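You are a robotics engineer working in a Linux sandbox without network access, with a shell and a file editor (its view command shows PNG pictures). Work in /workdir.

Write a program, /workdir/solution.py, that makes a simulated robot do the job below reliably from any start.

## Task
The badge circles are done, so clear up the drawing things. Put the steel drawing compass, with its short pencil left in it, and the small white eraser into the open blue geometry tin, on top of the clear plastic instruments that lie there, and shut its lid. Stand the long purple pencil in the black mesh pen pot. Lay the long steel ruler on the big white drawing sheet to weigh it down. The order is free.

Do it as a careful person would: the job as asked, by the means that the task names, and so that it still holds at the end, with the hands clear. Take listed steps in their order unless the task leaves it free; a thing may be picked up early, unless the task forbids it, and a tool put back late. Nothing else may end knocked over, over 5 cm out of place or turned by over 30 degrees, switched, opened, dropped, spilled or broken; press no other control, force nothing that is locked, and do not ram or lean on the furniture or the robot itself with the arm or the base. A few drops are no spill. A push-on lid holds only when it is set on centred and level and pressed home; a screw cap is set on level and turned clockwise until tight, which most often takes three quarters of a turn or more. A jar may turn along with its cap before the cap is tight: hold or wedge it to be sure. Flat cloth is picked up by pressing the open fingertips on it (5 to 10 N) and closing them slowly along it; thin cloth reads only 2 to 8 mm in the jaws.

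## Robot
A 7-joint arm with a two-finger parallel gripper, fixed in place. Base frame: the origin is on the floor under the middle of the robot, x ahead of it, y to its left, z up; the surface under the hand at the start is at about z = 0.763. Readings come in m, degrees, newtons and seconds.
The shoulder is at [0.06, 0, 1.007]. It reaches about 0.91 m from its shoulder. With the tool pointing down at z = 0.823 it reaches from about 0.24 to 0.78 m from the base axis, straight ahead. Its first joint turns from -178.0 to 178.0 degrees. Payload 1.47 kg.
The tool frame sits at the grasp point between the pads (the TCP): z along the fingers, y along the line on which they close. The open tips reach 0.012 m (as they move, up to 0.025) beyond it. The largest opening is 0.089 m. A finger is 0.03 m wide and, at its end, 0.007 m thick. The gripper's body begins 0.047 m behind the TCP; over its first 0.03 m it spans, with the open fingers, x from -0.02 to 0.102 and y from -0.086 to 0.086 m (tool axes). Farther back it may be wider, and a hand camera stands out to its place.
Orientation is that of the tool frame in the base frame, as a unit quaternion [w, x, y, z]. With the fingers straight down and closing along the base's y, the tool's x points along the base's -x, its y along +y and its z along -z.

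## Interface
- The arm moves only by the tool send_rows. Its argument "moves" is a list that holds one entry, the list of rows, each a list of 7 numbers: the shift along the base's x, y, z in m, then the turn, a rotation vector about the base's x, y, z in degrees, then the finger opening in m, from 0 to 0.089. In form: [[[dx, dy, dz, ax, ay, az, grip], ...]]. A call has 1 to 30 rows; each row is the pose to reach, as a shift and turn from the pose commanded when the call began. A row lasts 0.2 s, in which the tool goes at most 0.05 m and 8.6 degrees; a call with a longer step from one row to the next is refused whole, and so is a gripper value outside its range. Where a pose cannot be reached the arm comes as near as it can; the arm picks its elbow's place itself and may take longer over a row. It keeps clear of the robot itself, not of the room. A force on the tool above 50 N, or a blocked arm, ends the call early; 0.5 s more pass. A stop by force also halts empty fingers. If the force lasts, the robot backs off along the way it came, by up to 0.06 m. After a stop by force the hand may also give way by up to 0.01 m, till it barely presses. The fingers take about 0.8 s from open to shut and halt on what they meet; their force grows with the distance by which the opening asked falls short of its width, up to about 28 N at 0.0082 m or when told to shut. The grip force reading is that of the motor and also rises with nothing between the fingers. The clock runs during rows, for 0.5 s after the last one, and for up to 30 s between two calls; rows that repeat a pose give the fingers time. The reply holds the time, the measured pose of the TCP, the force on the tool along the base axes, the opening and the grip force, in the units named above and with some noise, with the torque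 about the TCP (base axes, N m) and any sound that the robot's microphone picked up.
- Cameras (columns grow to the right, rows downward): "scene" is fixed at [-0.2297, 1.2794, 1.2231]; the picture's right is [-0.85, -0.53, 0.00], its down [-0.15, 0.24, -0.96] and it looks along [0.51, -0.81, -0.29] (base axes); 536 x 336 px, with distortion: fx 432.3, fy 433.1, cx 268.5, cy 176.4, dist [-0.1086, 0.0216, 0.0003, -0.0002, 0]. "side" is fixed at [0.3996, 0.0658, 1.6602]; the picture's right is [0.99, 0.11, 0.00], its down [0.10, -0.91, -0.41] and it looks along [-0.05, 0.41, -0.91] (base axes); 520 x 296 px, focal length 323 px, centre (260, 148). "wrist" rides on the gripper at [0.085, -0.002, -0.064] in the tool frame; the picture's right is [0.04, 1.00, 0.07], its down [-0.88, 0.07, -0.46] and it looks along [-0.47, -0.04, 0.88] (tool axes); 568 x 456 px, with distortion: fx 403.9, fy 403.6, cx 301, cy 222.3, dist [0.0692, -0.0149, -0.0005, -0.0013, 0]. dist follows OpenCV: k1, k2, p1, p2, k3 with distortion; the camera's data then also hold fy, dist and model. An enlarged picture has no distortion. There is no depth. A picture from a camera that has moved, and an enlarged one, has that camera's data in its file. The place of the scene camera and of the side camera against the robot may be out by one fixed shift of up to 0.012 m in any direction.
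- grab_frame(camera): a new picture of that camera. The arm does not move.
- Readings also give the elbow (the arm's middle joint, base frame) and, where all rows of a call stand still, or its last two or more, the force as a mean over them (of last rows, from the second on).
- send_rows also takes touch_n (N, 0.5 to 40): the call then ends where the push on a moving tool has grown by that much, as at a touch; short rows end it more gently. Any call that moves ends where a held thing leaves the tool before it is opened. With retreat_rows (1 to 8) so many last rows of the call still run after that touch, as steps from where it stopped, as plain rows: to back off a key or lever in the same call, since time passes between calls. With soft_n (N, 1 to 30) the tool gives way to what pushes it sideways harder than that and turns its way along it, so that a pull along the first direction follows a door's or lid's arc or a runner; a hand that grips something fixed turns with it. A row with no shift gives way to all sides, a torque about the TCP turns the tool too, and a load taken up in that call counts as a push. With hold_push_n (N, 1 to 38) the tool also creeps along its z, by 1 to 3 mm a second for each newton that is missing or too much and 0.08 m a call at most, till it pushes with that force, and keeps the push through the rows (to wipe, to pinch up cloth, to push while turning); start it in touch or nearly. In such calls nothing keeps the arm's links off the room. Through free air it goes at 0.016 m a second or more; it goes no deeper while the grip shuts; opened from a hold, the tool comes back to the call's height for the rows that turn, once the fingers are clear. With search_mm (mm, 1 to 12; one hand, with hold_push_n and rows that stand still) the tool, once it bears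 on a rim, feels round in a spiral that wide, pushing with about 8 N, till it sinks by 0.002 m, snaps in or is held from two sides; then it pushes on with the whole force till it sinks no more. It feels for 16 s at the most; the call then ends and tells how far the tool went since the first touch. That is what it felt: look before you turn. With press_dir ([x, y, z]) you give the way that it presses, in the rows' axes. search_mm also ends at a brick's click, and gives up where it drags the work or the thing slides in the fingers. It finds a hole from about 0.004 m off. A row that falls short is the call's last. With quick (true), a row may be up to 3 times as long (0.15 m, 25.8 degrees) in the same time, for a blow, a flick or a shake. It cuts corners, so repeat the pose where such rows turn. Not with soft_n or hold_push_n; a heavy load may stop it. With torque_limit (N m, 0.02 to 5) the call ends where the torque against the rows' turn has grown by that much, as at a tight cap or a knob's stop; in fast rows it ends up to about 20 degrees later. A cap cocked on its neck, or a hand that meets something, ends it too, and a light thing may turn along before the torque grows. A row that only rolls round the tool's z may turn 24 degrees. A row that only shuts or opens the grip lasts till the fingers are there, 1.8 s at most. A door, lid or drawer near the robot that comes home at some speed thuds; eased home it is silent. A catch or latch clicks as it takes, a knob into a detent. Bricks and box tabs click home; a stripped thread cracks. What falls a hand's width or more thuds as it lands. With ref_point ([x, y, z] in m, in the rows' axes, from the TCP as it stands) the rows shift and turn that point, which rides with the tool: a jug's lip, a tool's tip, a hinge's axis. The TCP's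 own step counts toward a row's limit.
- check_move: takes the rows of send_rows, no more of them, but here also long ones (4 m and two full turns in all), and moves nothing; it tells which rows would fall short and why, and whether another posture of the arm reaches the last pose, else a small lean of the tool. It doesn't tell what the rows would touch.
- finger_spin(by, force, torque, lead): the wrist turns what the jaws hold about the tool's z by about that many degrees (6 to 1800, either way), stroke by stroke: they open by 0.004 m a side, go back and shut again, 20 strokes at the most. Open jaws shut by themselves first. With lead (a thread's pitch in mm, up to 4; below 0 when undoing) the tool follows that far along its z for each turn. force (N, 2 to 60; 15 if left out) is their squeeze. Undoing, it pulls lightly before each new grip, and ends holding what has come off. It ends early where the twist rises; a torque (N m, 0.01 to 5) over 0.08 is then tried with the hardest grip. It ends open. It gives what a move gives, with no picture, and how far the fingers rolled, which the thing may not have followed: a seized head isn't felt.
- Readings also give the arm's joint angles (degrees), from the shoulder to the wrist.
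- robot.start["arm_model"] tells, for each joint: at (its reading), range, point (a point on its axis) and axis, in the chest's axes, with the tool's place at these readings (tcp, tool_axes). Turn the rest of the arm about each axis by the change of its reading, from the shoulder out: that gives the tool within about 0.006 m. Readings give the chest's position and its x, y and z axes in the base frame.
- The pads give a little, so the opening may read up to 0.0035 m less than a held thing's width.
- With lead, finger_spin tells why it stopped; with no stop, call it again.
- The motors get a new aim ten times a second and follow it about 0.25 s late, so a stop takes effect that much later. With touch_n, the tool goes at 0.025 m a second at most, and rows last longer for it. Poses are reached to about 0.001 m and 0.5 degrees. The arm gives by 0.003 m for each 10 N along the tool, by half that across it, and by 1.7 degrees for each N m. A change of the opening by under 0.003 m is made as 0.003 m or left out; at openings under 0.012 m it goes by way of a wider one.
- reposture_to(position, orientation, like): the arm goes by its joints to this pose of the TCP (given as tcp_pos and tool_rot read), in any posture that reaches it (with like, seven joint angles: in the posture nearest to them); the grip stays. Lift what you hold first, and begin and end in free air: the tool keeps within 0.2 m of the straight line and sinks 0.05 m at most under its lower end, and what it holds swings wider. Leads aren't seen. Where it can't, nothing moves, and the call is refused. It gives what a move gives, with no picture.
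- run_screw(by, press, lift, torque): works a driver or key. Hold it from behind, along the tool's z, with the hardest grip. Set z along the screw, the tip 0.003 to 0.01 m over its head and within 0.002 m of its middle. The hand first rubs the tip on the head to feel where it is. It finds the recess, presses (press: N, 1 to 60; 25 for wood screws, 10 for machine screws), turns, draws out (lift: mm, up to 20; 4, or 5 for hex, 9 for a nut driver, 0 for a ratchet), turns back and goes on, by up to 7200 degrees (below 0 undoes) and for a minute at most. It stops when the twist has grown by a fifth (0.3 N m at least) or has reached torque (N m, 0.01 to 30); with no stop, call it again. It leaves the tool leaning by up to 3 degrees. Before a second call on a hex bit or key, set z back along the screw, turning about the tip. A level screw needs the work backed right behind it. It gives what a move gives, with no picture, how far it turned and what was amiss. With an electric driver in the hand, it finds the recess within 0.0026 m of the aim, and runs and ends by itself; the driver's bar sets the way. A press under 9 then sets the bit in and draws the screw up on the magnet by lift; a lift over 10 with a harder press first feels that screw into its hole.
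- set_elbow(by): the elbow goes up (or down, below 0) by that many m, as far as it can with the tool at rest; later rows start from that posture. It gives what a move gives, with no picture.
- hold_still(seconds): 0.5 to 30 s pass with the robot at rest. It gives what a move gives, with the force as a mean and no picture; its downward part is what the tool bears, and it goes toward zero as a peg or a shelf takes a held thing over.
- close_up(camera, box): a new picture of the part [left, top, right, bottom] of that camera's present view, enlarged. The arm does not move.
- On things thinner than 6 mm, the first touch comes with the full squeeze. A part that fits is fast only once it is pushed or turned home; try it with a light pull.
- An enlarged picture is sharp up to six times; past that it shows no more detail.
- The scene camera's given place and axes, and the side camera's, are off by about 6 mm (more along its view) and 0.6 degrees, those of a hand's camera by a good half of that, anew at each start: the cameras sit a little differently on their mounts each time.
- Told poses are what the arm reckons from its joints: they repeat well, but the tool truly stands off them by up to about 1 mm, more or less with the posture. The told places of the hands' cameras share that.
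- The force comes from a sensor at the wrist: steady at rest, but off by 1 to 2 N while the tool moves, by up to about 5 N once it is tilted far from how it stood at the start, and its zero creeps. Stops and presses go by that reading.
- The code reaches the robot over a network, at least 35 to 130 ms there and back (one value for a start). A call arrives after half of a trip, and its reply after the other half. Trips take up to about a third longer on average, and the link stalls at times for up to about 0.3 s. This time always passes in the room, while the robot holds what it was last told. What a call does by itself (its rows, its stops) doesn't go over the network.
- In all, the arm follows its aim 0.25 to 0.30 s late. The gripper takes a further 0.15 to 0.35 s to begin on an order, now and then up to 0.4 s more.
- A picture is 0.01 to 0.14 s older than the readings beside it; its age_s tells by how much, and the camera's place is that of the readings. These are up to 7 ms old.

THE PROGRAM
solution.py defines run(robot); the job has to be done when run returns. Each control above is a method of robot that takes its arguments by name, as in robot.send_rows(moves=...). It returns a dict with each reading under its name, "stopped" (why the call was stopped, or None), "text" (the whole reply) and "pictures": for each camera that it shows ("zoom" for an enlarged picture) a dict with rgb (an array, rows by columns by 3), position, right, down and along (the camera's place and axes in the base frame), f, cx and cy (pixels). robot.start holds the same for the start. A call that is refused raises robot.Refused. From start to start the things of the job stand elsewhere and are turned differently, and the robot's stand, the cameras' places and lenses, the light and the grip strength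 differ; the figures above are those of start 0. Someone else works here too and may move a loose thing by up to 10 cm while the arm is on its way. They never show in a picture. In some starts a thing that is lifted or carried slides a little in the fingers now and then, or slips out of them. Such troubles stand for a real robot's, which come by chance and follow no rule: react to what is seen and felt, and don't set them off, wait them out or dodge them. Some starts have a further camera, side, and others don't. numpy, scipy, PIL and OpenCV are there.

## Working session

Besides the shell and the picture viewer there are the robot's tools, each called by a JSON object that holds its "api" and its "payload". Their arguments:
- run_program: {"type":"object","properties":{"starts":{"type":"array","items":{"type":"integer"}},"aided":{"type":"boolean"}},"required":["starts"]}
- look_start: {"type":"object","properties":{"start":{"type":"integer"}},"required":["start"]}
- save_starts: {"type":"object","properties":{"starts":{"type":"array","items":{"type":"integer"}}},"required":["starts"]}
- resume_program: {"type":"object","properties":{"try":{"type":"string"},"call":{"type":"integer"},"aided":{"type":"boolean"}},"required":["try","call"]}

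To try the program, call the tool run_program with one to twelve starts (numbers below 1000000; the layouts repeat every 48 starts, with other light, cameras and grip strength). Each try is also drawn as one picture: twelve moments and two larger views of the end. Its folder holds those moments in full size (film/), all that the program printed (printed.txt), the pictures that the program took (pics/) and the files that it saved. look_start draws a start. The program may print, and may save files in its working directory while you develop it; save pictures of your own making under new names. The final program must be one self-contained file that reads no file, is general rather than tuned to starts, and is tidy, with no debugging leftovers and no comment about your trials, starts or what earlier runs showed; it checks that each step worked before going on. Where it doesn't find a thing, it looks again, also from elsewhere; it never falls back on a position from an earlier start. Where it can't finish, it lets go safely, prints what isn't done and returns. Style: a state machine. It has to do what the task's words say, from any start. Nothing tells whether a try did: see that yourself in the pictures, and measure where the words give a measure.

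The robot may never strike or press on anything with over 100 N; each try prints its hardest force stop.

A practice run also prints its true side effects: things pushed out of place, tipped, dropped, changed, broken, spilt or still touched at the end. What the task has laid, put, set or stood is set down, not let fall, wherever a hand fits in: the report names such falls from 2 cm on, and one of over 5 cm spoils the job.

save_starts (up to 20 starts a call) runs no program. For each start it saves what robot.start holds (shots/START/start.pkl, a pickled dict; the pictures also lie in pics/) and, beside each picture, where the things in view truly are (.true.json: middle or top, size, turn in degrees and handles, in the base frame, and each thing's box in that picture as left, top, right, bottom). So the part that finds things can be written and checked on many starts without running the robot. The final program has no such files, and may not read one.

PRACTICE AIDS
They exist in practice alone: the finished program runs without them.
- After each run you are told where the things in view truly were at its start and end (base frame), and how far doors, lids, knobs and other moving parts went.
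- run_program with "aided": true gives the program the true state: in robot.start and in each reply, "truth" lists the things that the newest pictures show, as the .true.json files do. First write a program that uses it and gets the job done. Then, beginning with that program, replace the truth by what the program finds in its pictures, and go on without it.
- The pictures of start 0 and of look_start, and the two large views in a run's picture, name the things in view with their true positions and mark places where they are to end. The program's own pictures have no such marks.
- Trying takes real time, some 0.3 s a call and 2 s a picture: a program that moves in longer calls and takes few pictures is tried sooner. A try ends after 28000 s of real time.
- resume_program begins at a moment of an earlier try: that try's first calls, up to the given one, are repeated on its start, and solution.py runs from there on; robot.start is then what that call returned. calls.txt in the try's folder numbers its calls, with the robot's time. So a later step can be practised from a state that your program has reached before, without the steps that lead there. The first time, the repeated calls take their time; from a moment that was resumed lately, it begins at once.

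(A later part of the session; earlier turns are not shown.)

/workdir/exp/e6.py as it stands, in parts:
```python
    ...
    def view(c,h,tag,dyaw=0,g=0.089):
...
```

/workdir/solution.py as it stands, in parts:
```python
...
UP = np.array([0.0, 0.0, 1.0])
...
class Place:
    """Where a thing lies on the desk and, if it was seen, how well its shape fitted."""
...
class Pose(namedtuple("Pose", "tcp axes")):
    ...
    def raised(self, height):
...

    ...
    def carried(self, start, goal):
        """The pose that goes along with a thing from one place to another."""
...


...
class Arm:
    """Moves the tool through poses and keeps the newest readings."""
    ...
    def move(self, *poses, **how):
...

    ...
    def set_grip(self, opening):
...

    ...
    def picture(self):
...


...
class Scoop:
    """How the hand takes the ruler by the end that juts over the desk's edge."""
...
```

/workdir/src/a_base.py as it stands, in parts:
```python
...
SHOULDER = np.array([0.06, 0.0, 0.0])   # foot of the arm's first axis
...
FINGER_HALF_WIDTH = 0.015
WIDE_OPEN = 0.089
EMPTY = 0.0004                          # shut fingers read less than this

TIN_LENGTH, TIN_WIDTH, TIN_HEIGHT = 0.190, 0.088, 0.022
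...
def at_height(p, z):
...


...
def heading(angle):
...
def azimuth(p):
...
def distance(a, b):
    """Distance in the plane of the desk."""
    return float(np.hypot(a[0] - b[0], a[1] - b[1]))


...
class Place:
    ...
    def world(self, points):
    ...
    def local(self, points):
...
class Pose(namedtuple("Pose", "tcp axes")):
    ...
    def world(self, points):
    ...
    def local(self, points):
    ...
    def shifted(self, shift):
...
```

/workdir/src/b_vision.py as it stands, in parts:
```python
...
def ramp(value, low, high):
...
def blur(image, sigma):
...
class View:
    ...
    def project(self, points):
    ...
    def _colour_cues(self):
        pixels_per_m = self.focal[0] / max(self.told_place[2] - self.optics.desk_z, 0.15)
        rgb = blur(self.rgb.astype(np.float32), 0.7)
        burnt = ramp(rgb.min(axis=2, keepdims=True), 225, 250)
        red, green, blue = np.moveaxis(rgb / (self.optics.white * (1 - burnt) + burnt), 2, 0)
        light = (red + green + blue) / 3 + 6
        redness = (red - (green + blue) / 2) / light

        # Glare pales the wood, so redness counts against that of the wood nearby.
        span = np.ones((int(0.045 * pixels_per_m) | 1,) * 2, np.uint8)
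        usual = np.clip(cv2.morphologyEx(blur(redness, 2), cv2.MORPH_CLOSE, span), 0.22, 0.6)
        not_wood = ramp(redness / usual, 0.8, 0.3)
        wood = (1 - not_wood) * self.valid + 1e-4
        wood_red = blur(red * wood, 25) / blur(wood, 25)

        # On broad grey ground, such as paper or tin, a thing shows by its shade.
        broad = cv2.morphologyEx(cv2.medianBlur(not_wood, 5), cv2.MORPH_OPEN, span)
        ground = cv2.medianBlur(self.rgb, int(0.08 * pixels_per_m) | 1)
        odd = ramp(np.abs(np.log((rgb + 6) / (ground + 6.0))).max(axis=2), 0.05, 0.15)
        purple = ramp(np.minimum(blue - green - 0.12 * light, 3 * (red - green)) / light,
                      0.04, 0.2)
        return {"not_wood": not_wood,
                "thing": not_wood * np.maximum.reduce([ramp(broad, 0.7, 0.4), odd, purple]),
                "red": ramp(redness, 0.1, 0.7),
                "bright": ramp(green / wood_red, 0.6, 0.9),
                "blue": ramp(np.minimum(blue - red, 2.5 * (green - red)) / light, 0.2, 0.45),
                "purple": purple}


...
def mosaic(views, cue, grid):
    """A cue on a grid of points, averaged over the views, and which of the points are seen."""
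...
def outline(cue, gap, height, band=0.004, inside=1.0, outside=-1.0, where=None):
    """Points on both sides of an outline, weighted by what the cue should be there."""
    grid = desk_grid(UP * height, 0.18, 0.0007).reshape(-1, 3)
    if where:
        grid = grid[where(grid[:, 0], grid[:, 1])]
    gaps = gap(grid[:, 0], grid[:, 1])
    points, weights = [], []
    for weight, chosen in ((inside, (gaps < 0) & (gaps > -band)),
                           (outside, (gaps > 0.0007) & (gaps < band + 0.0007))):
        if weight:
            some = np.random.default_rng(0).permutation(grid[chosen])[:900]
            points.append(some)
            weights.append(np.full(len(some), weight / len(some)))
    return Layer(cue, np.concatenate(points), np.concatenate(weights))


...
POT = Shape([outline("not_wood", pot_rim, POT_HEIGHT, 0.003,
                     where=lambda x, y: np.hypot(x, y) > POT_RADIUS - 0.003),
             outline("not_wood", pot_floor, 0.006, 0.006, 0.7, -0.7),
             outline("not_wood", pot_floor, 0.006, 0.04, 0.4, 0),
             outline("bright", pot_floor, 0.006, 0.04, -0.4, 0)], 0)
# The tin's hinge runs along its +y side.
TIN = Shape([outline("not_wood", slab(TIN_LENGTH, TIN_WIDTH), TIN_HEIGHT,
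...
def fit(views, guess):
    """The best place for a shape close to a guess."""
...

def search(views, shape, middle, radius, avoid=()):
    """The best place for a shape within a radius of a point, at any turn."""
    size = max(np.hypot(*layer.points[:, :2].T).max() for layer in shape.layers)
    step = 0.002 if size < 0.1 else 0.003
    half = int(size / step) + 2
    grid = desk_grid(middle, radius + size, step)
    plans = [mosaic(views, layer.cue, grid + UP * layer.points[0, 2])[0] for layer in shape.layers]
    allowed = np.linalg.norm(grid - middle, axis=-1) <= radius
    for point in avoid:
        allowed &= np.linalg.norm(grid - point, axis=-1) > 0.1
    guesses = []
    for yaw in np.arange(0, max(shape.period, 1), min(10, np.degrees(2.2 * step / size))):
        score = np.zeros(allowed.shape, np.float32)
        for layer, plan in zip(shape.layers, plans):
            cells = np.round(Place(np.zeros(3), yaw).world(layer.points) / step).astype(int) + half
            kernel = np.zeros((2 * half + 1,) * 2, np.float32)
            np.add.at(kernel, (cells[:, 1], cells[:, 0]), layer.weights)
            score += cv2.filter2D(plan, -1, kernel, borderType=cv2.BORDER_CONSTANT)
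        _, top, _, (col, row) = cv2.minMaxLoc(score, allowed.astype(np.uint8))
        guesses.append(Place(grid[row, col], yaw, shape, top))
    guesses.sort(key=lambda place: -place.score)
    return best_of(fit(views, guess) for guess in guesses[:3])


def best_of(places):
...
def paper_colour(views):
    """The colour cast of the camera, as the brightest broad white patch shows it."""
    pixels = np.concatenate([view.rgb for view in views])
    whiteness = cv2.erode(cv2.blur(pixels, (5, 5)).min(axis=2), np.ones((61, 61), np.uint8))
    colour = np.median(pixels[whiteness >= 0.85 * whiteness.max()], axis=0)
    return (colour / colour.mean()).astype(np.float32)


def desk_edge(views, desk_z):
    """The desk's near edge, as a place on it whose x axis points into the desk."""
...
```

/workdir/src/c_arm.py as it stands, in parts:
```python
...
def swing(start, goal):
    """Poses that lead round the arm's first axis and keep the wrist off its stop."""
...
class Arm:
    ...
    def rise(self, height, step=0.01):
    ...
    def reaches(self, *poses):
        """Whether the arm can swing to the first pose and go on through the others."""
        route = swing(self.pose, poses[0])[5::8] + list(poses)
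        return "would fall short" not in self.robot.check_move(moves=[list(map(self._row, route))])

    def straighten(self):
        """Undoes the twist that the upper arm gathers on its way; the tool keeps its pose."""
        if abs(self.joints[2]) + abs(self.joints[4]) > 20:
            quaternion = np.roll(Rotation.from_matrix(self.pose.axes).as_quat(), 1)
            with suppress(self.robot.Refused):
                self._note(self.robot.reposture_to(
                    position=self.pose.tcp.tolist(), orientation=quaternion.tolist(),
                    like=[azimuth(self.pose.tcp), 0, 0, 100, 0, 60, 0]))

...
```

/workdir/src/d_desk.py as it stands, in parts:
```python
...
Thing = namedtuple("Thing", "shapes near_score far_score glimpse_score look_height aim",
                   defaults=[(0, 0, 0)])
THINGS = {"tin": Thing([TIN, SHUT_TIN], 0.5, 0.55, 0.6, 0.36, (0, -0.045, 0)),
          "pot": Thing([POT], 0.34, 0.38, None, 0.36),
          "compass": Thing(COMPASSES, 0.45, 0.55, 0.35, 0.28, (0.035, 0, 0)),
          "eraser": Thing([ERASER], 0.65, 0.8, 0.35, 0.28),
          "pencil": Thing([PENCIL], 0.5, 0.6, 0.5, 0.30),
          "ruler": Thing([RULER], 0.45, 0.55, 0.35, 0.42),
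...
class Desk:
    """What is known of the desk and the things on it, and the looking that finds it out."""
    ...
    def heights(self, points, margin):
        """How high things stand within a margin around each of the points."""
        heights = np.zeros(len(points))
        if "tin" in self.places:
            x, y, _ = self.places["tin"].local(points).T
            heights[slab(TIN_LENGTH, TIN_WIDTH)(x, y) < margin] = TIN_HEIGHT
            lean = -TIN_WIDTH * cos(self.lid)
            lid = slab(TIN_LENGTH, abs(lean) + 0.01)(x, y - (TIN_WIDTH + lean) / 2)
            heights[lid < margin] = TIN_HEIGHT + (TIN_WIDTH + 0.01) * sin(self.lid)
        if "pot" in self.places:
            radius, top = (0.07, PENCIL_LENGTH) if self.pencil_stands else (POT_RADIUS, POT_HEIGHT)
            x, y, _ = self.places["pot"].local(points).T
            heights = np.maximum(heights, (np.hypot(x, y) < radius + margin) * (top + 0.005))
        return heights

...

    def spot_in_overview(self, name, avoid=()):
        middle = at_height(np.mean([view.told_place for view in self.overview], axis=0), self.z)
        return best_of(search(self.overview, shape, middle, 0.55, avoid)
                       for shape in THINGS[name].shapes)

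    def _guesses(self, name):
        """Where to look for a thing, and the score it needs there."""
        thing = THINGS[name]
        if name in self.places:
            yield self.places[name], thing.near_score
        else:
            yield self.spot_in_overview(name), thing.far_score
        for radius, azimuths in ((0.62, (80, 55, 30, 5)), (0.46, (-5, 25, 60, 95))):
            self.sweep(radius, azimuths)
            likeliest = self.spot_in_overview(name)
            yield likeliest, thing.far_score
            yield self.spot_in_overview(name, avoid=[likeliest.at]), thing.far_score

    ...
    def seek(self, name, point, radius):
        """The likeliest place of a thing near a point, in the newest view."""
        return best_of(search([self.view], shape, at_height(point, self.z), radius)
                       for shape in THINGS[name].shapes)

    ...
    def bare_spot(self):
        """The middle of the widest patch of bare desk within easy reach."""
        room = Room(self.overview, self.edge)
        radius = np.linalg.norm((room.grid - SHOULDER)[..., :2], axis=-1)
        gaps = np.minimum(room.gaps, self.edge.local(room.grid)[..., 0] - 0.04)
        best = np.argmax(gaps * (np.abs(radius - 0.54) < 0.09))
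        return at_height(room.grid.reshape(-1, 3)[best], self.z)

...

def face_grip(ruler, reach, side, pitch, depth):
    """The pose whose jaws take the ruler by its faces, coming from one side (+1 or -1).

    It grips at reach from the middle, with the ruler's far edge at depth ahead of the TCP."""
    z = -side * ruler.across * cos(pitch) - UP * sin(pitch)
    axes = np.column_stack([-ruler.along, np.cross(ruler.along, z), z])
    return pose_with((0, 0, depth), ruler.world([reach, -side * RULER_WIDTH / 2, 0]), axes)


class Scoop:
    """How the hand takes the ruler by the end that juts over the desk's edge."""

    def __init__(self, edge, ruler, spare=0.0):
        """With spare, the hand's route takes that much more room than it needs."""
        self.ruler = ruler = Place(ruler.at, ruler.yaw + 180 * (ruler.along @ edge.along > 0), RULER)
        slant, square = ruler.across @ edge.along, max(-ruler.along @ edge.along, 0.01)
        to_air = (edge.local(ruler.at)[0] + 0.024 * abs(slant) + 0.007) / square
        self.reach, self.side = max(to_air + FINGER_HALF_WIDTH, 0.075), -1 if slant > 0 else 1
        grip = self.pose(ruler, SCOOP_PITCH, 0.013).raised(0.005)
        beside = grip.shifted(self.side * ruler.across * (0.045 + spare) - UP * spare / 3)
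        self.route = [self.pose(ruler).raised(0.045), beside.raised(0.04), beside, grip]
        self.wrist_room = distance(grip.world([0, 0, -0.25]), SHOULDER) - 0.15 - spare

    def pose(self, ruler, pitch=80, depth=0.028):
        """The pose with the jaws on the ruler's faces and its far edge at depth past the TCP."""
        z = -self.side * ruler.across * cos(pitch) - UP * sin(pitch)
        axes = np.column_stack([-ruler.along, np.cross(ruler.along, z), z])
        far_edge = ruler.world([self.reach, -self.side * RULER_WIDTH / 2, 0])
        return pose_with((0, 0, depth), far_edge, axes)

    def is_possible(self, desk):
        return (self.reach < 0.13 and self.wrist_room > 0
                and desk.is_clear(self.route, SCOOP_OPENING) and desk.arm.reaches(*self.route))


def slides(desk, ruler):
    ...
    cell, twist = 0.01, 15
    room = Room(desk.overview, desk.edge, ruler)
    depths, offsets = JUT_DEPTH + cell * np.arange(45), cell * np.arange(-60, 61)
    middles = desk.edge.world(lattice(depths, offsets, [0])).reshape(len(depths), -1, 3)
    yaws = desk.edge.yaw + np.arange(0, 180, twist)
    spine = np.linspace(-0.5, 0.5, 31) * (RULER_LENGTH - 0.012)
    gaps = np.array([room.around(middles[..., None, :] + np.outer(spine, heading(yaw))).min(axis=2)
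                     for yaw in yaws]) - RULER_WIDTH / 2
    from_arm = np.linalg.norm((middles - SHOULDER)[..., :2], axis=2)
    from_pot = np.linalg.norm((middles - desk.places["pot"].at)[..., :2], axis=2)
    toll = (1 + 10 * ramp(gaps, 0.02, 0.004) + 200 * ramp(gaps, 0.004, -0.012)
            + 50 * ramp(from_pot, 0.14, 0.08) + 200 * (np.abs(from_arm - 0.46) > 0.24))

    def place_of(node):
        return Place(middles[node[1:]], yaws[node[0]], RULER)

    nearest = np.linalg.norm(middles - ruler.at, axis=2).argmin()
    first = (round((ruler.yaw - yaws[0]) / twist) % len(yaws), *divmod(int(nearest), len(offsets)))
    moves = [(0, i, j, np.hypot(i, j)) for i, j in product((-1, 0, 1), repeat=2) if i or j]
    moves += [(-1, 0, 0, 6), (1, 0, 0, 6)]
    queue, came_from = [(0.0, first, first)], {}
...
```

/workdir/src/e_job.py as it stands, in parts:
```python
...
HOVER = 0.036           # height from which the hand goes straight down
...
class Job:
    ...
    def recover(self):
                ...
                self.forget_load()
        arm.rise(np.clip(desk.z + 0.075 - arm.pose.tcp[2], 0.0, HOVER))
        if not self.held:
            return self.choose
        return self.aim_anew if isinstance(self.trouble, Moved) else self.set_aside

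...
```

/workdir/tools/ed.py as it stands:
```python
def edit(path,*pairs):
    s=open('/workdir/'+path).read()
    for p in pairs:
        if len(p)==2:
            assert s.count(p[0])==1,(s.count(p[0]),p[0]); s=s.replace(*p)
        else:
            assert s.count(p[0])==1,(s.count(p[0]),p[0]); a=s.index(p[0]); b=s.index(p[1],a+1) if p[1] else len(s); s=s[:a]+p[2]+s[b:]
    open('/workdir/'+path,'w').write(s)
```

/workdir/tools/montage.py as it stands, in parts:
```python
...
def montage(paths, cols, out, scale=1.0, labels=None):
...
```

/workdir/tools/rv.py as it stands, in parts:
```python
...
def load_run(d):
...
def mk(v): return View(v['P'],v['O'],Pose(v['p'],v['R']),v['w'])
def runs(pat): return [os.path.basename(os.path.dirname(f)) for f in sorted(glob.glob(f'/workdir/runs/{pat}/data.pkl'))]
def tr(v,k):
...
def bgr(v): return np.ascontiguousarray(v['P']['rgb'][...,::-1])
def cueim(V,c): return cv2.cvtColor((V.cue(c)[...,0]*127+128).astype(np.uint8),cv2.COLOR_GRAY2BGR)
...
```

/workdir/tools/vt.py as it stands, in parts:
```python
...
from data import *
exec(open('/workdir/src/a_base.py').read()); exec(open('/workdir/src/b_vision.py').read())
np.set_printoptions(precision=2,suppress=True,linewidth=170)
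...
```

```bash
cd /workdir && nproc && cat > tools/ev.py <<'E'
"""true and false scores of every thing, in the overview and from close by: ev.py 'runs pattern' [variant.py]"""
import sys,os; os.environ['OMP_NUM_THREADS']='1'; os.environ['OPENBLAS_NUM_THREADS']='1'
sys.path.insert(0,'/workdir/tools')
import rv
from rv import *
cv2.setNumThreads(1)
from multiprocessing import Pool
NAMES=sys.argv[2].split(',') if len(sys.argv)>2 else list(THINGS)
def one(r):
    V=load_run(r); out=[]; O=V[0]['O']
    if V[0]['tag']!='survey': return out
    ov=[mk(v) for v in V[:4]]; O.white=np.ones(3,np.float32); O.white=paper_colour(ov); ov=[mk(v) for v in V[:4]]
    D=Desk(None); D.optics=O; D.overview=ov; D.edge=desk_edge(ov,O.desk_z)
    for k in NAMES:
        try: t=tr(V[3],k)
        except KeyError: continue
        sh=THINGS[k].shapes
        a=best_of(search(ov,s,t.at,0.01) for s in sh); b=D.spot_in_overview(k,avoid=[t.at])
        out.append((k,'over',r,0,a.score,b.score,distance(a.at,t.at)))
        for v in V:
            if v['sub']=='locate '+k and v['p'][2]<O.desk_z+0.41:
                t=tr(v,k); W=mk(v); px=W.project(t.at)
                if abs(px[0]-290)>110 or abs(px[1]-200)>110: continue
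                a=best_of(search([W],s,t.at,0.012) for s in sh); b=best_of(search([W],s,t.at,0.2,avoid=[t.at]) for s in sh)
                out.append((k,'near',r,v['n'],a.score,b.score,distance(a.at,t.at)))
    return out
if __name__=='__main__':
    rs={r.split('_')[1]:r for p in sys.argv[1].split() for r in runs(p)}
    R=[x for o in Pool(int(os.environ.get('NP',4))).map(one,list(rs.values()),1) for x in o]
    nm=lambda x:x[2].split('start')[1]+(f':{x[3]}' if x[3] else '')
    for k in NAMES:
        for kind in ('over','near'):
            X=[x for x in R if x[0]==k and x[1]==kind]
            if not X: continue
            lo=sorted(X,key=lambda x:x[4])[:3]; hi=sorted(X,key=lambda x:-x[5])[:2]; m=min(X,key=lambda x:x[4]-x[5]); e=max(X,key=lambda x:x[6])
            print(f"{k:7} {kind} n{len(X)} med {np.median([x[4] for x in X]):.2f} low",*[f"{x[4]:.2f}({nm(x)})" for x in lo],'false',*[f"{x[5]:.2f}({nm(x)})" for x in hi],f"margin {m[4]-m[5]:.2f}({nm(m)}) err {e[6]*1000:.1f}({nm(e)})")
E
time python3 tools/ev.py '01[5-8]*'
```

```text
2
tin     over n28 med 0.72 low 0.57(16) 0.59(5) 0.62(27) false 0.43(0) 0.43(15) margin 0.17(16) err 1.6(20)
tin     near n199 med 0.88 low 0.60(26:115) 0.62(24:96) 0.66(22:107) false 0.93(0:93) 0.93(0:59) margin -0.00(15:26) err 2.2(7:94)
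pot     over n28 med 0.51 low 0.20(20) 0.33(25) 0.41(15) false 0.35(21) 0.33(22) margin -0.04(20) err 2.4(24)
pot     near n92 med 0.52 low 0.25(20:976) 0.25(20:257) 0.25(20:899) false 0.35(4:209) 0.33(21:257) margin 0.08(20:257) err 2.6(24:211)
compass over n9 med 0.58 low 0.55(21) 0.55(11) 0.55(6) false 0.34(6) 0.34(23) margin 0.21(6) err 2.2(6)
compass near n9 med 0.73 low 0.67(21:36) 0.71(7:37) 0.73(23:30) false 0.35(14:39) 0.34(11:40) margin 0.39(21:36) err 3.1(6:37)
eraser  over n28 med 0.77 low 0.64(9) 0.65(10) 0.70(17) false 0.62(6) 0.62(24) margin 0.08(9) err 1.9(19)
eraser  near n30 med 0.94 low 0.91(17:65) 0.91(10:69) 0.91(10:83) false 0.59(24:58) 0.57(13:68) margin 0.33(24:58) err 1.7(23:60)
pencil  over n28 med 0.69 low 0.46(23) 0.62(21) 0.63(1) false 0.82(0) 0.78(5) margin -0.00(14) err 9.8(23)
pencil  near n26 med 0.89 low 0.77(7:234) 0.80(23:180) 0.84(18:223) false 0.93(0:174) 0.92(8:245) margin -0.00(14:224) err 8.7(7:234)
ruler   over n28 med 0.72 low 0.60(2) 0.66(16) 0.68(21) false 0.80(25) 0.80(3) margin -0.00(19) err 1.6(21)
ruler   near n79 med 0.69 low 0.52(8:218) 0.54(6:184) 0.55(13:206) false 0.89(3:126) 0.88(8:134) margin -0.00(23:107) err 14.7(13:206)
sheet   over n28 med 0.88 low 0.65(8) 0.68(3) 0.70(13) false 0.90(18) 0.90(21) margin -0.00(18) err 1.8(7)
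sheet   near n93 med 0.92 low 0.89(20:154) 0.90(20:116) 0.91(13:236) false 0.94(0:107) 0.94(0:143) margin -0.00(19:170) err 2.0(7:156)
real	8m37.545s
user	16m20.831s
sys	0m9.644s
```

```bash
cd /workdir && cat > tools/pot1.py <<'E'
import sys; sys.path.insert(0,'/workdir/tools')
from rv import *
ims=[];lab=[]
for r in ['018_start20','018_start25','017_start15','015_start0','017_start12','016_start4']:
    V=load_run(r)
    v=next(v for v in V if v['sub']=='locate pot' and distance(v['P']['position'],tr(v,'pot').at)<0.08 and v['p'][2]<1.15)
    W=mk(v); t=tr(v,'pot'); p=fit([W],t); px=W.project(t.at).astype(int)
    print(r,round(p.score,2),[(round(float((mosaic([W],l.cue,p.world(l.points[None]))[0][0]*np.sign(l.weights))[l.weights>0].mean()),2) if (l.weights>0).any() else None,round(float((mosaic([W],l.cue,p.world(l.points[None]))[0][0]*np.sign(l.weights))[l.weights<0].mean()),2) if (l.weights<0).any() else None) for l in POT.layers])
    cr=lambda im:cv2.resize(im[px[1]-85:px[1]+85,px[0]-85:px[0]+85],None,fx=1.4,fy=1.4)
    im=cueim(W,'not_wood')
    l=POT.layers[0]
    for q in W.project(p.world(l.points[l.weights>0][::12])): im[int(q[1]+.5),int(q[0]+.5)]=(0,0,255)
    ims+=[cr(bgr(v)),cr(im)]; lab+=[r,'']
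montage(ims,6,'/workdir/tmp/m.png',1,lab)
E
python3 tools/pot1.py
```

```text
018_start20 0.28 [(-0.09, 0.98), (-0.22, 0.78), (-0.64, None), (None, 0.4)]Traceback (most recent call last):
  File "/workdir/tools/pot1.py", line 6, in <module>
    v=next(v for v in V if v['sub']=='locate pot' and distance(v['P']['position'],tr(v,'pot').at)<0.08 and v['p'][2]<1.15)
StopIteration
```

View /workdir/tmp/m.png

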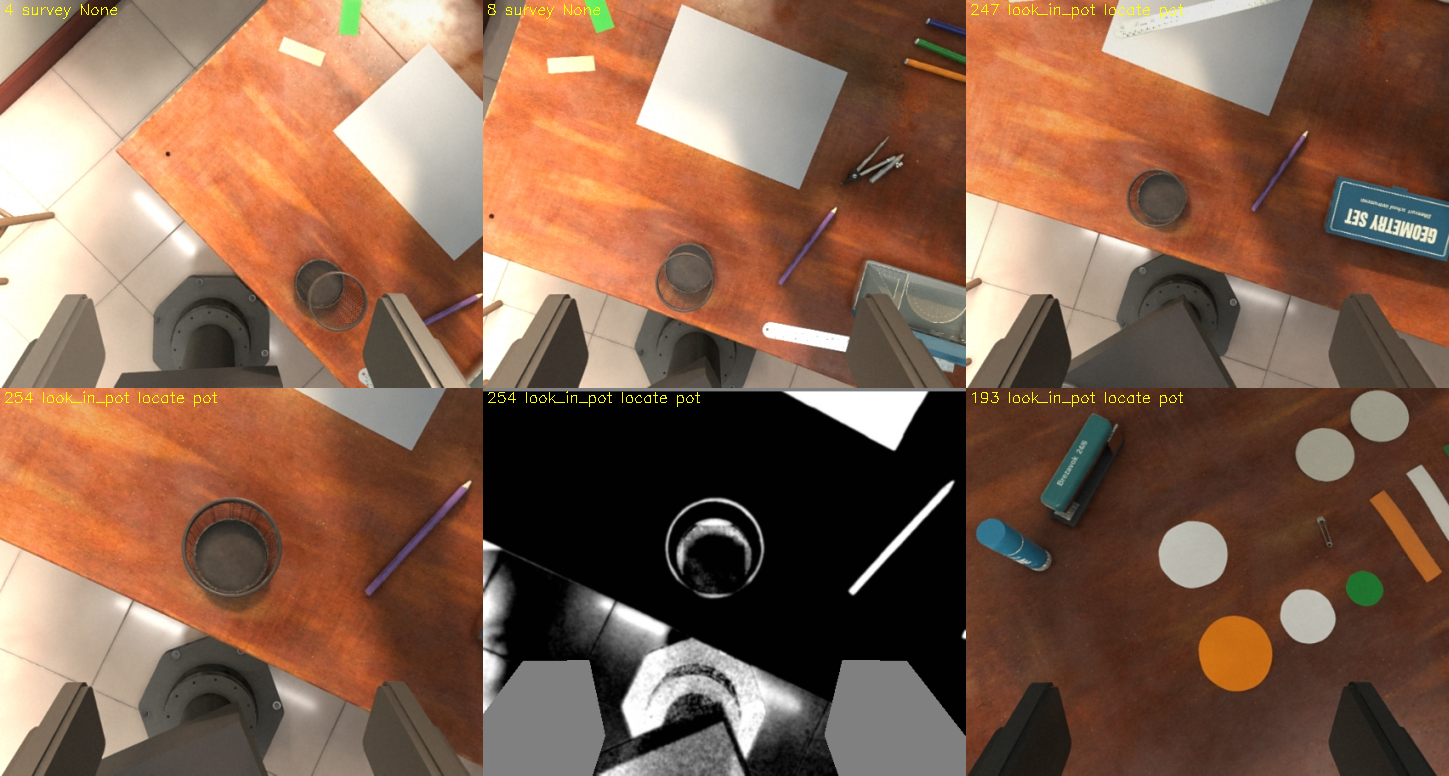

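```bash
cd /workdir && sed -i "s/'018_start25',/'018_start21',/" tools/pot1.py && python3 tools/pot1.py
```

```text
018_start20 0.28 [(-0.09, 0.98), (-0.22, 0.78), (-0.64, None), (None, 0.4)]
018_start21 0.6 [(0.34, 0.93), (0.64, 0.41), (0.61, None), (None, 0.69)]
017_start15 0.57 [(0.38, 0.97), (0.58, 0.42), (0.43, None), (None, 0.48)]
015_start0 0.54 [(0.64, 0.46), (0.93, 0.11), (0.93, None), (None, 0.13)]
017_start12 0.64 [(0.55, 0.94), (0.73, 0.64), (0.58, None), (None, 0.06)]
016_start4 0.57 [(0.57, 0.67), (0.91, 0.25), (0.89, None), (None, -0.02)]
```

View /workdir/tmp/m.png

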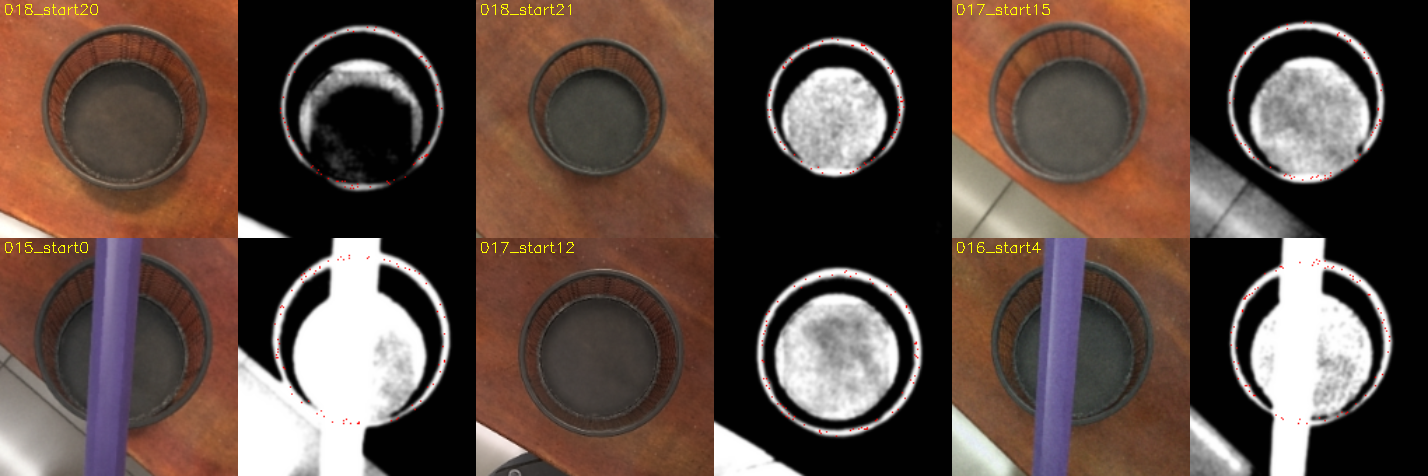

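```bash
cd /workdir && cat > tmp/e.py <<'E'
import sys; sys.path.insert(0,'/workdir/tools')
from ed import edit
edit('src/b_vision.py',
('''        span = np.ones((int(0.045 * pixels_per_m) | 1,) * 2, np.uint8)
        usual = np.clip(cv2.morphologyEx(blur(redness, 2), cv2.MORPH_CLOSE, span), 0.22, 0.6)
        not_wood = ramp(redness / usual, 0.8, 0.3)
''','''        span, wide = (np.ones((int(size * pixels_per_m) | 1,) * 2, np.uint8)
                      for size in (0.045, 0.11))
        usual = np.maximum(cv2.morphologyEx(blur(redness, 2), cv2.MORPH_CLOSE, span),
                           cv2.morphologyEx(blur(redness, 2), cv2.MORPH_CLOSE, wide) * 0.75)
        not_wood = ramp(redness / np.clip(usual, 0.22, 0.6), 0.8, 0.3)
'''),
('''                "bright": ramp(green / wood_red, 0.6, 0.9),
''','''                "bright": ramp(green / wood_red, 0.6, 0.9),
                "black": not_wood * ramp(red / wood_red, 1.15, 0.85) * ramp(redness, -0.3, -0.15),
'''),
('''             outline("not_wood", pot_floor, 0.006, 0.006, 0.7, -0.7),
             outline("not_wood", pot_floor, 0.006, 0.04, 0.4, 0),
             outline("bright", pot_floor, 0.006, 0.04, -0.4, 0)], 0)
''','''             outline("not_wood", pot_floor, 0.006, 0.006, 0.6, -0.6),
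             outline("black", pot_floor, 0.006, 0.04, 0.7, 0)], 0)
'''),
('''def search(views, shape, middle, radius, avoid=()):''','''def search(views, shape, middle, radius, where=None):'''),
('''    for point in avoid:
        allowed &= np.linalg.norm(grid - point, axis=-1) > 0.1
''','''    if where:
        allowed &= where(grid)
'''),
('''    whiteness = cv2.erode(cv2.blur(pixels, (5, 5)).min(axis=2), np.ones((61, 61), np.uint8))
''','''    pixels[pixels.max(axis=2) > 250] = 0
    whiteness = cv2.erode(cv2.blur(pixels, (5, 5)).min(axis=2), np.ones((61, 61), np.uint8))
'''))
edit('src/a_base.py',
('''    """Distance in the plane of the desk."""
    return float(np.hypot(a[0] - b[0], a[1] - b[1]))
''','''    """Distance in the plane of the desk, for points or arrays of points."""
    return np.linalg.norm(np.subtract(a, b)[..., :2], axis=-1)
'''))
edit('src/d_desk.py',
('''    def spot_in_overview(self, name, avoid=()):''','''    def _guesses''','''    def spot_in_overview(self, name, avoid=SHOULDER):
        """The likeliest place of a thing on the desk, away from a point to avoid."""
        def where(grid):
            return ((self.edge.local(grid)[..., 0] > 0) & (distance(grid, SHOULDER) < 0.9)
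                    & (distance(grid, avoid) > 0.1))

        middle = at_height(np.mean([view.told_place for view in self.overview], axis=0), self.z)
        return best_of(search(self.overview, shape, middle, 0.55, where)
                       for shape in THINGS[name].shapes)

'''),
('avoid=[likeliest.at]','avoid=likeliest.at'),
('''        radius = np.linalg.norm((room.grid - SHOULDER)[..., :2], axis=-1)
''',''),
('(np.abs(radius - 0.54) < 0.09)','(np.abs(distance(room.grid, SHOULDER) - 0.54) < 0.09)'),
('''    from_arm = np.linalg.norm((middles - SHOULDER)[..., :2], axis=2)
    from_pot = np.linalg.norm((middles - desk.places["pot"].at)[..., :2], axis=2)
''','''    from_arm, from_pot = distance(middles, SHOULDER), distance(middles, desk.places["pot"].at)
'''),
('np.linalg.norm(middles - ruler.at, axis=2).argmin()','distance(middles, ruler.at).argmin()'),
('''            x, y, _ = self.places["pot"].local(points).T
            heights = np.maximum(heights, (np.hypot(x, y) < radius + margin) * (top + 0.005))
''','''            near = distance(points, self.places["pot"].at) < radius + margin
            heights = np.maximum(heights, near * (top + 0.005))
'''),
('''def face_grip(''','''class Scoop''',''))
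E
python3 tmp/e.py && sed -i 's/avoid=\[t.at\])$/avoid=t.at)/; s/search(\[W\],s,t.at,0.2,avoid=\[t.at\])/search([W],s,t.at,0.2,lambda g:distance(g,t.at)>0.1)/; s/for v in V:$/for v in V[:60]:/' tools/ev.py && time NP=2 python3 tools/ev.py '01[5-8]*' pot,eraser
```

```text
pot     over n28 med 0.55 low 0.48(0) 0.50(2) 0.50(15) false 0.23(7) 0.21(20) margin 0.28(7) err 2.6(24)
pot     near n54 med 0.71 low 0.52(9:178) 0.53(0:185) 0.53(14:235) false 0.34(4:209) 0.31(21:257) margin 0.36(21:257) err 2.6(24:211)
eraser  over n28 med 0.76 low 0.64(9) 0.65(10) 0.70(27) false 0.63(6) 0.62(24) margin 0.08(9) err 1.9(19)
eraser  near n30 med 0.94 low 0.91(17:65) 0.91(10:69) 0.91(10:83) false 0.58(24:58) 0.57(13:68) margin 0.34(24:58) err 1.8(23:60)
real	1m6.541s
user	2m3.104s
sys	0m4.608s
```

```bash
cd /workdir && cat > tmp/e.py <<'E'
import sys; sys.path.insert(0,'/workdir/tools')
from ed import edit
edit('src/a_base.py',('WIDE_OPEN = 0.089\n','WIDE_OPEN = 0.089\nSTRAIGHT_ELBOW = 23                     # reading of the fourth joint with the arm stretched\n'))
edit('src/c_arm.py',
('''        """Whether the arm can swing to the first pose and go on through the others."""
        route = swing(self.pose, poses[0])[5::8] + list(poses)
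''','''        """Whether the arm can swing to the first pose and go on, without being stretched."""
        route = swing(self.pose, poses[0])[5::8]
        for pose in poses:
            spare = 0.012 if distance(pose.tcp, SHOULDER) > 0.55 else 0.0
            route.append(pose.shifted(heading(azimuth(pose.tcp)) * spare))
'''),
('''        """Undoes the twist that the upper arm gathers on its way; the tool keeps its pose."""
        if abs(self.joints[2]) + abs(self.joints[4]) > 20:
''','''        """Undoes a twisted upper arm or a sunken elbow; the tool keeps its pose."""
        if abs(self.joints[2]) + abs(self.joints[4]) > 20 or self.joints[3] < STRAIGHT_ELBOW:
'''))
edit('src/e_job.py',
('''        arm.rise(np.clip(desk.z + 0.075 - arm.pose.tcp[2], 0.0, HOVER))
''','''        arm.rise(np.clip(desk.z + 0.075 - arm.pose.tcp[2], 0.0, HOVER))
        if arm.joints[3] < STRAIGHT_ELBOW:
            arm.straighten()
'''))
edit('src/d_desk.py',
('Thing([POT], 0.34, 0.38,','Thing([POT], 0.36, 0.42,'),
('''    def spot_in_overview(self, name, avoid=SHOULDER):''','''    def _guesses''','''    def holds(self, points):
        """Which of the points lie on the part of the desk that is within reach."""
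        return (self.edge.local(points)[..., 0] > 0) & (distance(points, SHOULDER) < 0.9)

    def spot_in_overview(self, name, avoid=SHOULDER):
        """The likeliest place of a thing on the desk, away from a point to avoid."""
        middle = at_height(np.mean([view.told_place for view in self.overview], axis=0), self.z)
        return best_of(search(self.overview, shape, middle, 0.55,
                              lambda grid: self.holds(grid) & (distance(grid, avoid) > 0.1))
                       for shape in THINGS[name].shapes)

'''),
('search([self.view], shape, at_height(point, self.z), radius)','search([self.view], shape, at_height(point, self.z), radius, self.holds)'))
edit('src/b_vision.py',
('radius, where=None):','radius, where):'),
('''    allowed = np.linalg.norm(grid - middle, axis=-1) <= radius
    if where:
        allowed &= where(grid)
''','''    allowed = (distance(grid, middle) <= radius) & where(grid)
'''))
E
python3 tmp/e.py; sed -i 's/t.at,0.01)/t.at,0.01,D.holds)/; s/t.at,0.012)/t.at,0.012,D.holds)/' tools/ev.py; python3 tools/walks.py '01[678]*'; awk '/STATE pick_ruler/||f{f=1;print}' runs/018_start18/log.txt | cut -c1-210 | head -36
```

```text
start1 asked 62 got 47 len 10cm -> al -45 in 32 e -6 | asked 15 got 12 len 0cm -> al -33 in 31 e -6
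start14 asked -59 got -44 len 8cm -> al 45 in 33 e 6 | asked -15 got -12 len 0cm -> al 33 in 32 e 6
start19 asked -56 got -46 len 4cm -> al 55 in 35 e 18
start26 asked -65 got -48 len 4cm -> al 47 in 33 e 12
start4 asked -51 got -39 len 9cm -> al 42 in 31 e 9
start6 asked -59 got -41 len 6cm -> al 48 in 29 e 12 | asked -18 got -14 len 0cm -> al 34 in 31 e 12
start8 asked 1 got 0 len 8cm -> al 85 in 83 e -6 | asked -55 got -43 len 10cm -> al 42 in 31 e 3 | asked -12 got -11 len 0cm -> al 31 in 32 e 3
start9 asked -34 got -24 len 7cm -> al 55 in 32 e 24
start10 asked 66 got 50 len 5cm -> al -46 in 32 e -6 | asked 16 got 12 len 3cm -> al -34 in 33 e -9
start11 asked -52 got -38 len 10cm -> al 44 in 31 e 6 | asked -14 got -12 len 0cm -> al 32 in 31 e 6
start12 asked 56 got 41 len 12cm -> al -60 in 30 e -33
start13 asked -57 got -43 len 4cm -> al 44 in 29 e 6 | asked -14 got -12 len 0cm -> al 32 in 33 e 6
start15 asked -33 got -23 len 1cm -> al 55 in 31 e 9 | asked -10 got -8 len 0cm -> al 47 in 31 e 9
start17 asked 58 got 44 len 4cm -> al -44 in 31 e 0
start26 asked -65 got -47 len 4cm -> al 48 in 33 e 12
start3 asked -48 got -33 len 3cm -> al 60 in 29 e 9 | asked -15 got -13 len 0cm -> al 47 in 31 e 9
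start5 asked 58 got 44 len 2cm -> al -44 in 29 e -0
start7 asked 47 got 34 len 5cm -> al -58 in 31 e -18 | asked 13 got 11 len 0cm -> al -47 in 31 e -18
start16 asked -56 got -27 len 7cm -> al 59 in 35 e 9 | asked -29 got -21 len 0cm -> al 38 in 33 e 9
start17 asked 58 got 50 len 4cm -> al -38 in 27 e -0
start18 asked -52 got -21 len 4cm -> al 61 in 34 e -18 | asked -31 got -26 len 0cm -> al 35 in 35 e -18
start20 asked 34 got 28 len 11cm -> al -51 in 29 e -27
start21 asked -58 got -49 len 14cm -> al 39 in 31 e 15 | asked -9 got -8 len 0cm -> al 31 in 32 e 15
start22 asked -61 got -52 len 1cm -> al 39 in 29 e 0 | asked -9 got -8 len 0cm -> al 31 in 31 e -0
start23 asked -56 got -49 len 2cm -> al 37 in 33 e -3
start24 asked -52 got -30 len 4cm -> al 67 in 27 e 24 | asked -22 got -16 len 1cm -> al 51 in 30 e 24
start25 
start27 asked -62 got -53 len 20cm -> al 39 in 29 e 21 | asked -9 got -8 len 0cm -> al 31 in 30 e 21
[188 339s] STATE pick_ruler ruler
[189 344s]    . send_rows 14  [0.4338, 0.0541, 0.8402] w 0.0449 f [-0.4, -0.2, 0.2]   q [43, -12, -35, 154, -22, 29, -48]  
[190 345s]    . send_rows 2  [0.4336, 0.0542, 0.8403] w 0.0449 f [-0.3, -0.2, 0.2]   q [43, -12, -35, 154, -22, 29, -48]  
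[191 345s]  confirm ruler at [0.4465 0.1364] yaw 76 err 1.7mm 1d score 0.24 seen 0.44 known off 2
[192 348s]    . send_rows 11  [0.3841, 0.0686, 0.7791] w 0.0449 f [-0.3, -0.1, 0.4]   q [32, 0, 1, 170, -128, 52, 81]  
[193 351s]    . send_rows 10 5 [0.4276, 0.0562, 0.7796] w 0.0449 f [-0.4, -0.2, 0.3]   q [27, 4, -4, 164, -137, 49, 81]  
[194 352s]    . send_rows 1  [0.4278, 0.0557, 0.78] w 0.0299 f [-0.3, -0.2, 0.2]   q [27, 5, -4, 164, -136, 49, 81]  
[195 352s] MOVED steel ruler [ 0.006 -0.001  0.   ] now [0.457, 0.135, 0.769] tcp [0.4278, 0.0557, 0.78] last seen at call 194
[195 353s]    . send_rows 1  [0.4278, 0.0557, 0.78] w 0.02 f [-0.3, -0.3, 0.1]   q [27, 5, -4, 164, -136, 49, 81]  
[196 354s]    . send_rows 1  [0.4278, 0.0557, 0.7799] w 0.0121 f [-0.4, -0.3, 0.0]   q [27, 5, -4, 164, -136, 49, 81]  
[197 355s]    . send_rows 1  [0.4277, 0.0555, 0.783] w 0.0121 f [-0.3, -0.2, 0.0]   q [27, 4, -4, 164, -136, 49, 81]  
[198 355s] MOVED steel ruler [ 0.005 -0.001  0.006] now [0.47, 0.132, 0.775] tcp [0.4283, 0.0552, 0.7846] last seen at call 197
[198 356s]    . send_rows 1  [0.4283, 0.0552, 0.7846] w 0.002 f [-0.8, -0.5, 3.8]   q [27, 4, -4, 164, -136, 49, 81]  
[199 360s]    . send_rows 13  [0.433, 0.0557, 0.8385] w 0.0009 f [0.2, -0.5, -0.6] [0.02, 0.03, 0.02] in hand [85.  0. 23.] q [33, -10, -25, 154, -18, 28, -52]  
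[199 360s] STATE lay_ruler ruler
[201 360s] MOVED drawing compass [0.007 0.001 0.   ] now [0.599, 0.236, 0.777] tcp [0.5011, 0.5591, 0.8315] last seen at call 200
[201 360s] MOVED eraser [0.013 0.001 0.   ] now [0.593, 0.317, 0.777] tcp [0.5011, 0.5591, 0.8315] last seen at call 200
[201 360s] MOVED geometry tin [0.008 0.002 0.   ] now [0.591, 0.254, 0.779] tcp [0.5011, 0.5591, 0.8315] last seen at call 200
[201 365s]    . send_rows 23  [0.5011, 0.5591, 0.8315] w 0.0009 f [-0.2, -0.3, -0.4] [0.02, -0.02, 0.01] in hand [85.  1. 23.] q [59, 53, -8, 63, -1, 58, -41]  
[202 366s]    . send_rows 2  [0.5013, 0.5589, 0.8316] w 0.0009 f [-0.3, -0.2, -0.4] [0.0, -0.03, 0.0] in hand [84.  0. 23.] q [59, 53, -8, 63, -1, 58, -41]  
[203 366s]  confirm sheet at [0.4866 0.6408] yaw 128 err 0.3mm -0d score 0.25 seen 0.25 known off 0
[204 368s]    . send_rows 5 4.5 [0.5021, 0.5603, 0.8163] w 0.0009 f [-0.5, 0.3, 3.2] [-0.2, -0.07, 0.0] in hand [85.  1. 28.] q [59, 55, -8, 62, -1, 57, -41]  
[205 370s]    . send_rows 30 2.5 [0.5025, 0.5596, 0.8125] w 0.0009 f [-0.1, -0.4, 0.2] [0.01, -0.01, 0.01] in hand [84. -0. 32.] q [58, 55, -8, 63, -1, 56, -41] stopped in row 8: the force on the tool changed b
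[206 371s]    . send_rows 1  [0.5024, 0.5597, 0.8123] w 0.0121 f [-0.1, -0.3, 0.2] [0.04, 0.0, 0.01] in hand [85.  2. 44.] q [58, 55, -8, 63, -1, 56, -41]  
[207 373s]    . send_rows 4  [0.5023, 0.559, 0.7969] w 0.0121 f [-0.2, -0.5, 0.2]   q [58, 56, -8, 64, -1, 54, -40]  
[208 374s]    . send_rows 1  [0.5022, 0.5588, 0.7981] w 0.02 f [-0.3, -0.4, 0.1]   q [58, 56, -8, 64, -1, 54, -40]  
[209 375s]    . send_rows 1  [0.5021, 0.5591, 0.7989] w 0.0279 f [-0.3, -0.2, 0.2]   q [58, 56, -8, 64, -1, 55, -40]  
[210 376s]    . send_rows 1  [0.5021, 0.5591, 0.7988] w 0.0361 f [-0.4, -0.4, 0.3]   q [58, 56, -8, 64, -1, 55, -40]  
[211 378s]    . send_rows 1  [0.5021, 0.5591, 0.7988] w 0.044 f [-0.4, -0.3, 0.2]   q [58, 56, -8, 64, -1, 55, -40]  
[212 379s]    . send_rows 1  [0.5021, 0.5591, 0.7988] w 0.0519 f [-0.4, -0.2, 0.4]   q [58, 56, -8, 64, -1, 55, -40]  
[213 380s]    . send_rows 1  [0.5023, 0.5589, 0.7978] w 0.0601 f [-0.5, -0.3, 0.4]   q [58, 56, -8, 64, -1, 54, -40]  
[214 382s]    . send_rows 6  [0.5023, 0.5593, 0.8479] w 0.0601 f [-0.3, -0.3, 0.3]   q [58, 52, -8, 61, -2, 60, -41]  
[214 382s] STATE choose ruler
[214 382s] STATE look_at_sheet ruler
[215 386s]    . send_rows 13  [0.4448, 0.5782, 1.1109] w 0.0889 f [-0.3, -0.3, 0.5]   q [64, 23, -10, 74, 5, 56, -2]  
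[216 387s]    . send_rows 2  [0.4451, 0.5779, 1.1108] w 0.0889 f [-0.4, -0.3, 0.5]   q [64, 23, -10, 74, 5, 56, -2]  
```

```bash
cd /workdir && grep -n 'edge' runs/018_start18/log.txt | cut -c1-220 | head -2; sed -n 188,196p runs/018_start18/calls.txt | cut -c1-120; cat > exp/e8.py <<'E'

def run(robot):
    T={}
    class R:
        start=robot.start; Refused=robot.Refused
        def __getattr__(s,k):
            def g(**kw):
                o=getattr(robot,k)(**kw)
                for t in o.get('truth') or []: T[t['name']]=t
                return o
            return g
    r=R(); arm=Arm(r); arm.grip=0.045; arm.picture()
    edge=Place(heading(EDGE[1])*EDGE[0]+UP*EDGE[2],EDGE[1])
    def ruler(): t=T['steel ruler']; return Place(at_height(t['centre'],EDGE[2]),t['yaw'])
    for name,lift0,pre,lift1 in VARS:
        s=Scoop(edge,ruler()); g0=s.ruler.world([s.reach,0,0])
        def rep(tag):
            q=Scoop(edge,ruler()).ruler; c=np.array(T['steel ruler']['centre'])
            print(name,tag,'moved %.0f'%(-s.side*(q.world([s.reach,0,0])-g0)@s.ruler.across*1000),'depth %.0f'%(arm.pose.local(c+q.along*s.reach)[2]*1000),'w',arm.opening,'f',arm.force.round(0),arm.stopped,end=' | ')
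        grip=s.pose(s.ruler,32,0.016).raised(lift0); beside=grip.shifted(s.side*s.ruler.across*0.045)
        arm.move(beside,step=0.01); arm.move(grip,step=0.005,touch_n=5); rep('in')
        arm.set_grip(pre); rep('pre')
        arm.grip=0; arm.rise(lift1); arm.set_grip(0); rep('shut')
        arm.rise(0.012,0.004); rep('up'); print()
        # put it back where it was
        c=np.array(T['steel ruler']['centre']); now=Scoop(edge,ruler()).ruler
        back=arm.pose.carried(now,s.ruler); arm.move(back,back.raised(-0.012-lift1),step=0.003); arm.set_grip(0.045); arm.move(beside,step=0.01); arm.picture()
E
python3 - <<'E'
import re
m=re.search(r'survey z (\S+).*edge (\S+) (\S+)',open('/workdir/runs/018_start18/log.txt').read())
import glob
s=''.join(open(f).read() for f in sorted(glob.glob('/workdir/src/[a-d]_*.py')))
s+=f"\nEDGE=({m[2]},{m[3]},{m[1]})\nVARS=[('A',-0.008,0.02,0.004),('B',-0.006,0.022,0.004),('C',-0.008,0.02,0.0),('A',-0.008,0.02,0.004),('D',-0.003,0.025,0.003),('E',-0.008,0.02,0.008)]\n"+open('/workdir/exp/e8.py').read()
open('/workdir/solution.py','w').write(s)
E
```

```text
22:[22 52s]  survey z 0.7676 0.768 [-0.2308 -1.5341  2.4488] [-0.3166 -0.1024 -0.1603] [0.9156 1.0267 1.0578] edge 0.3960000000000003 39.93673252404391
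188 339.9 s check_move
189 344.1 s send_rows
190 345.1 s send_rows
191 345.2 s grab_frame
192 348.1 s send_rows
193 350.7 s send_rows
194 351.9 s send_rows
195 353.1 s send_rows
196 354.3 s send_rows
```

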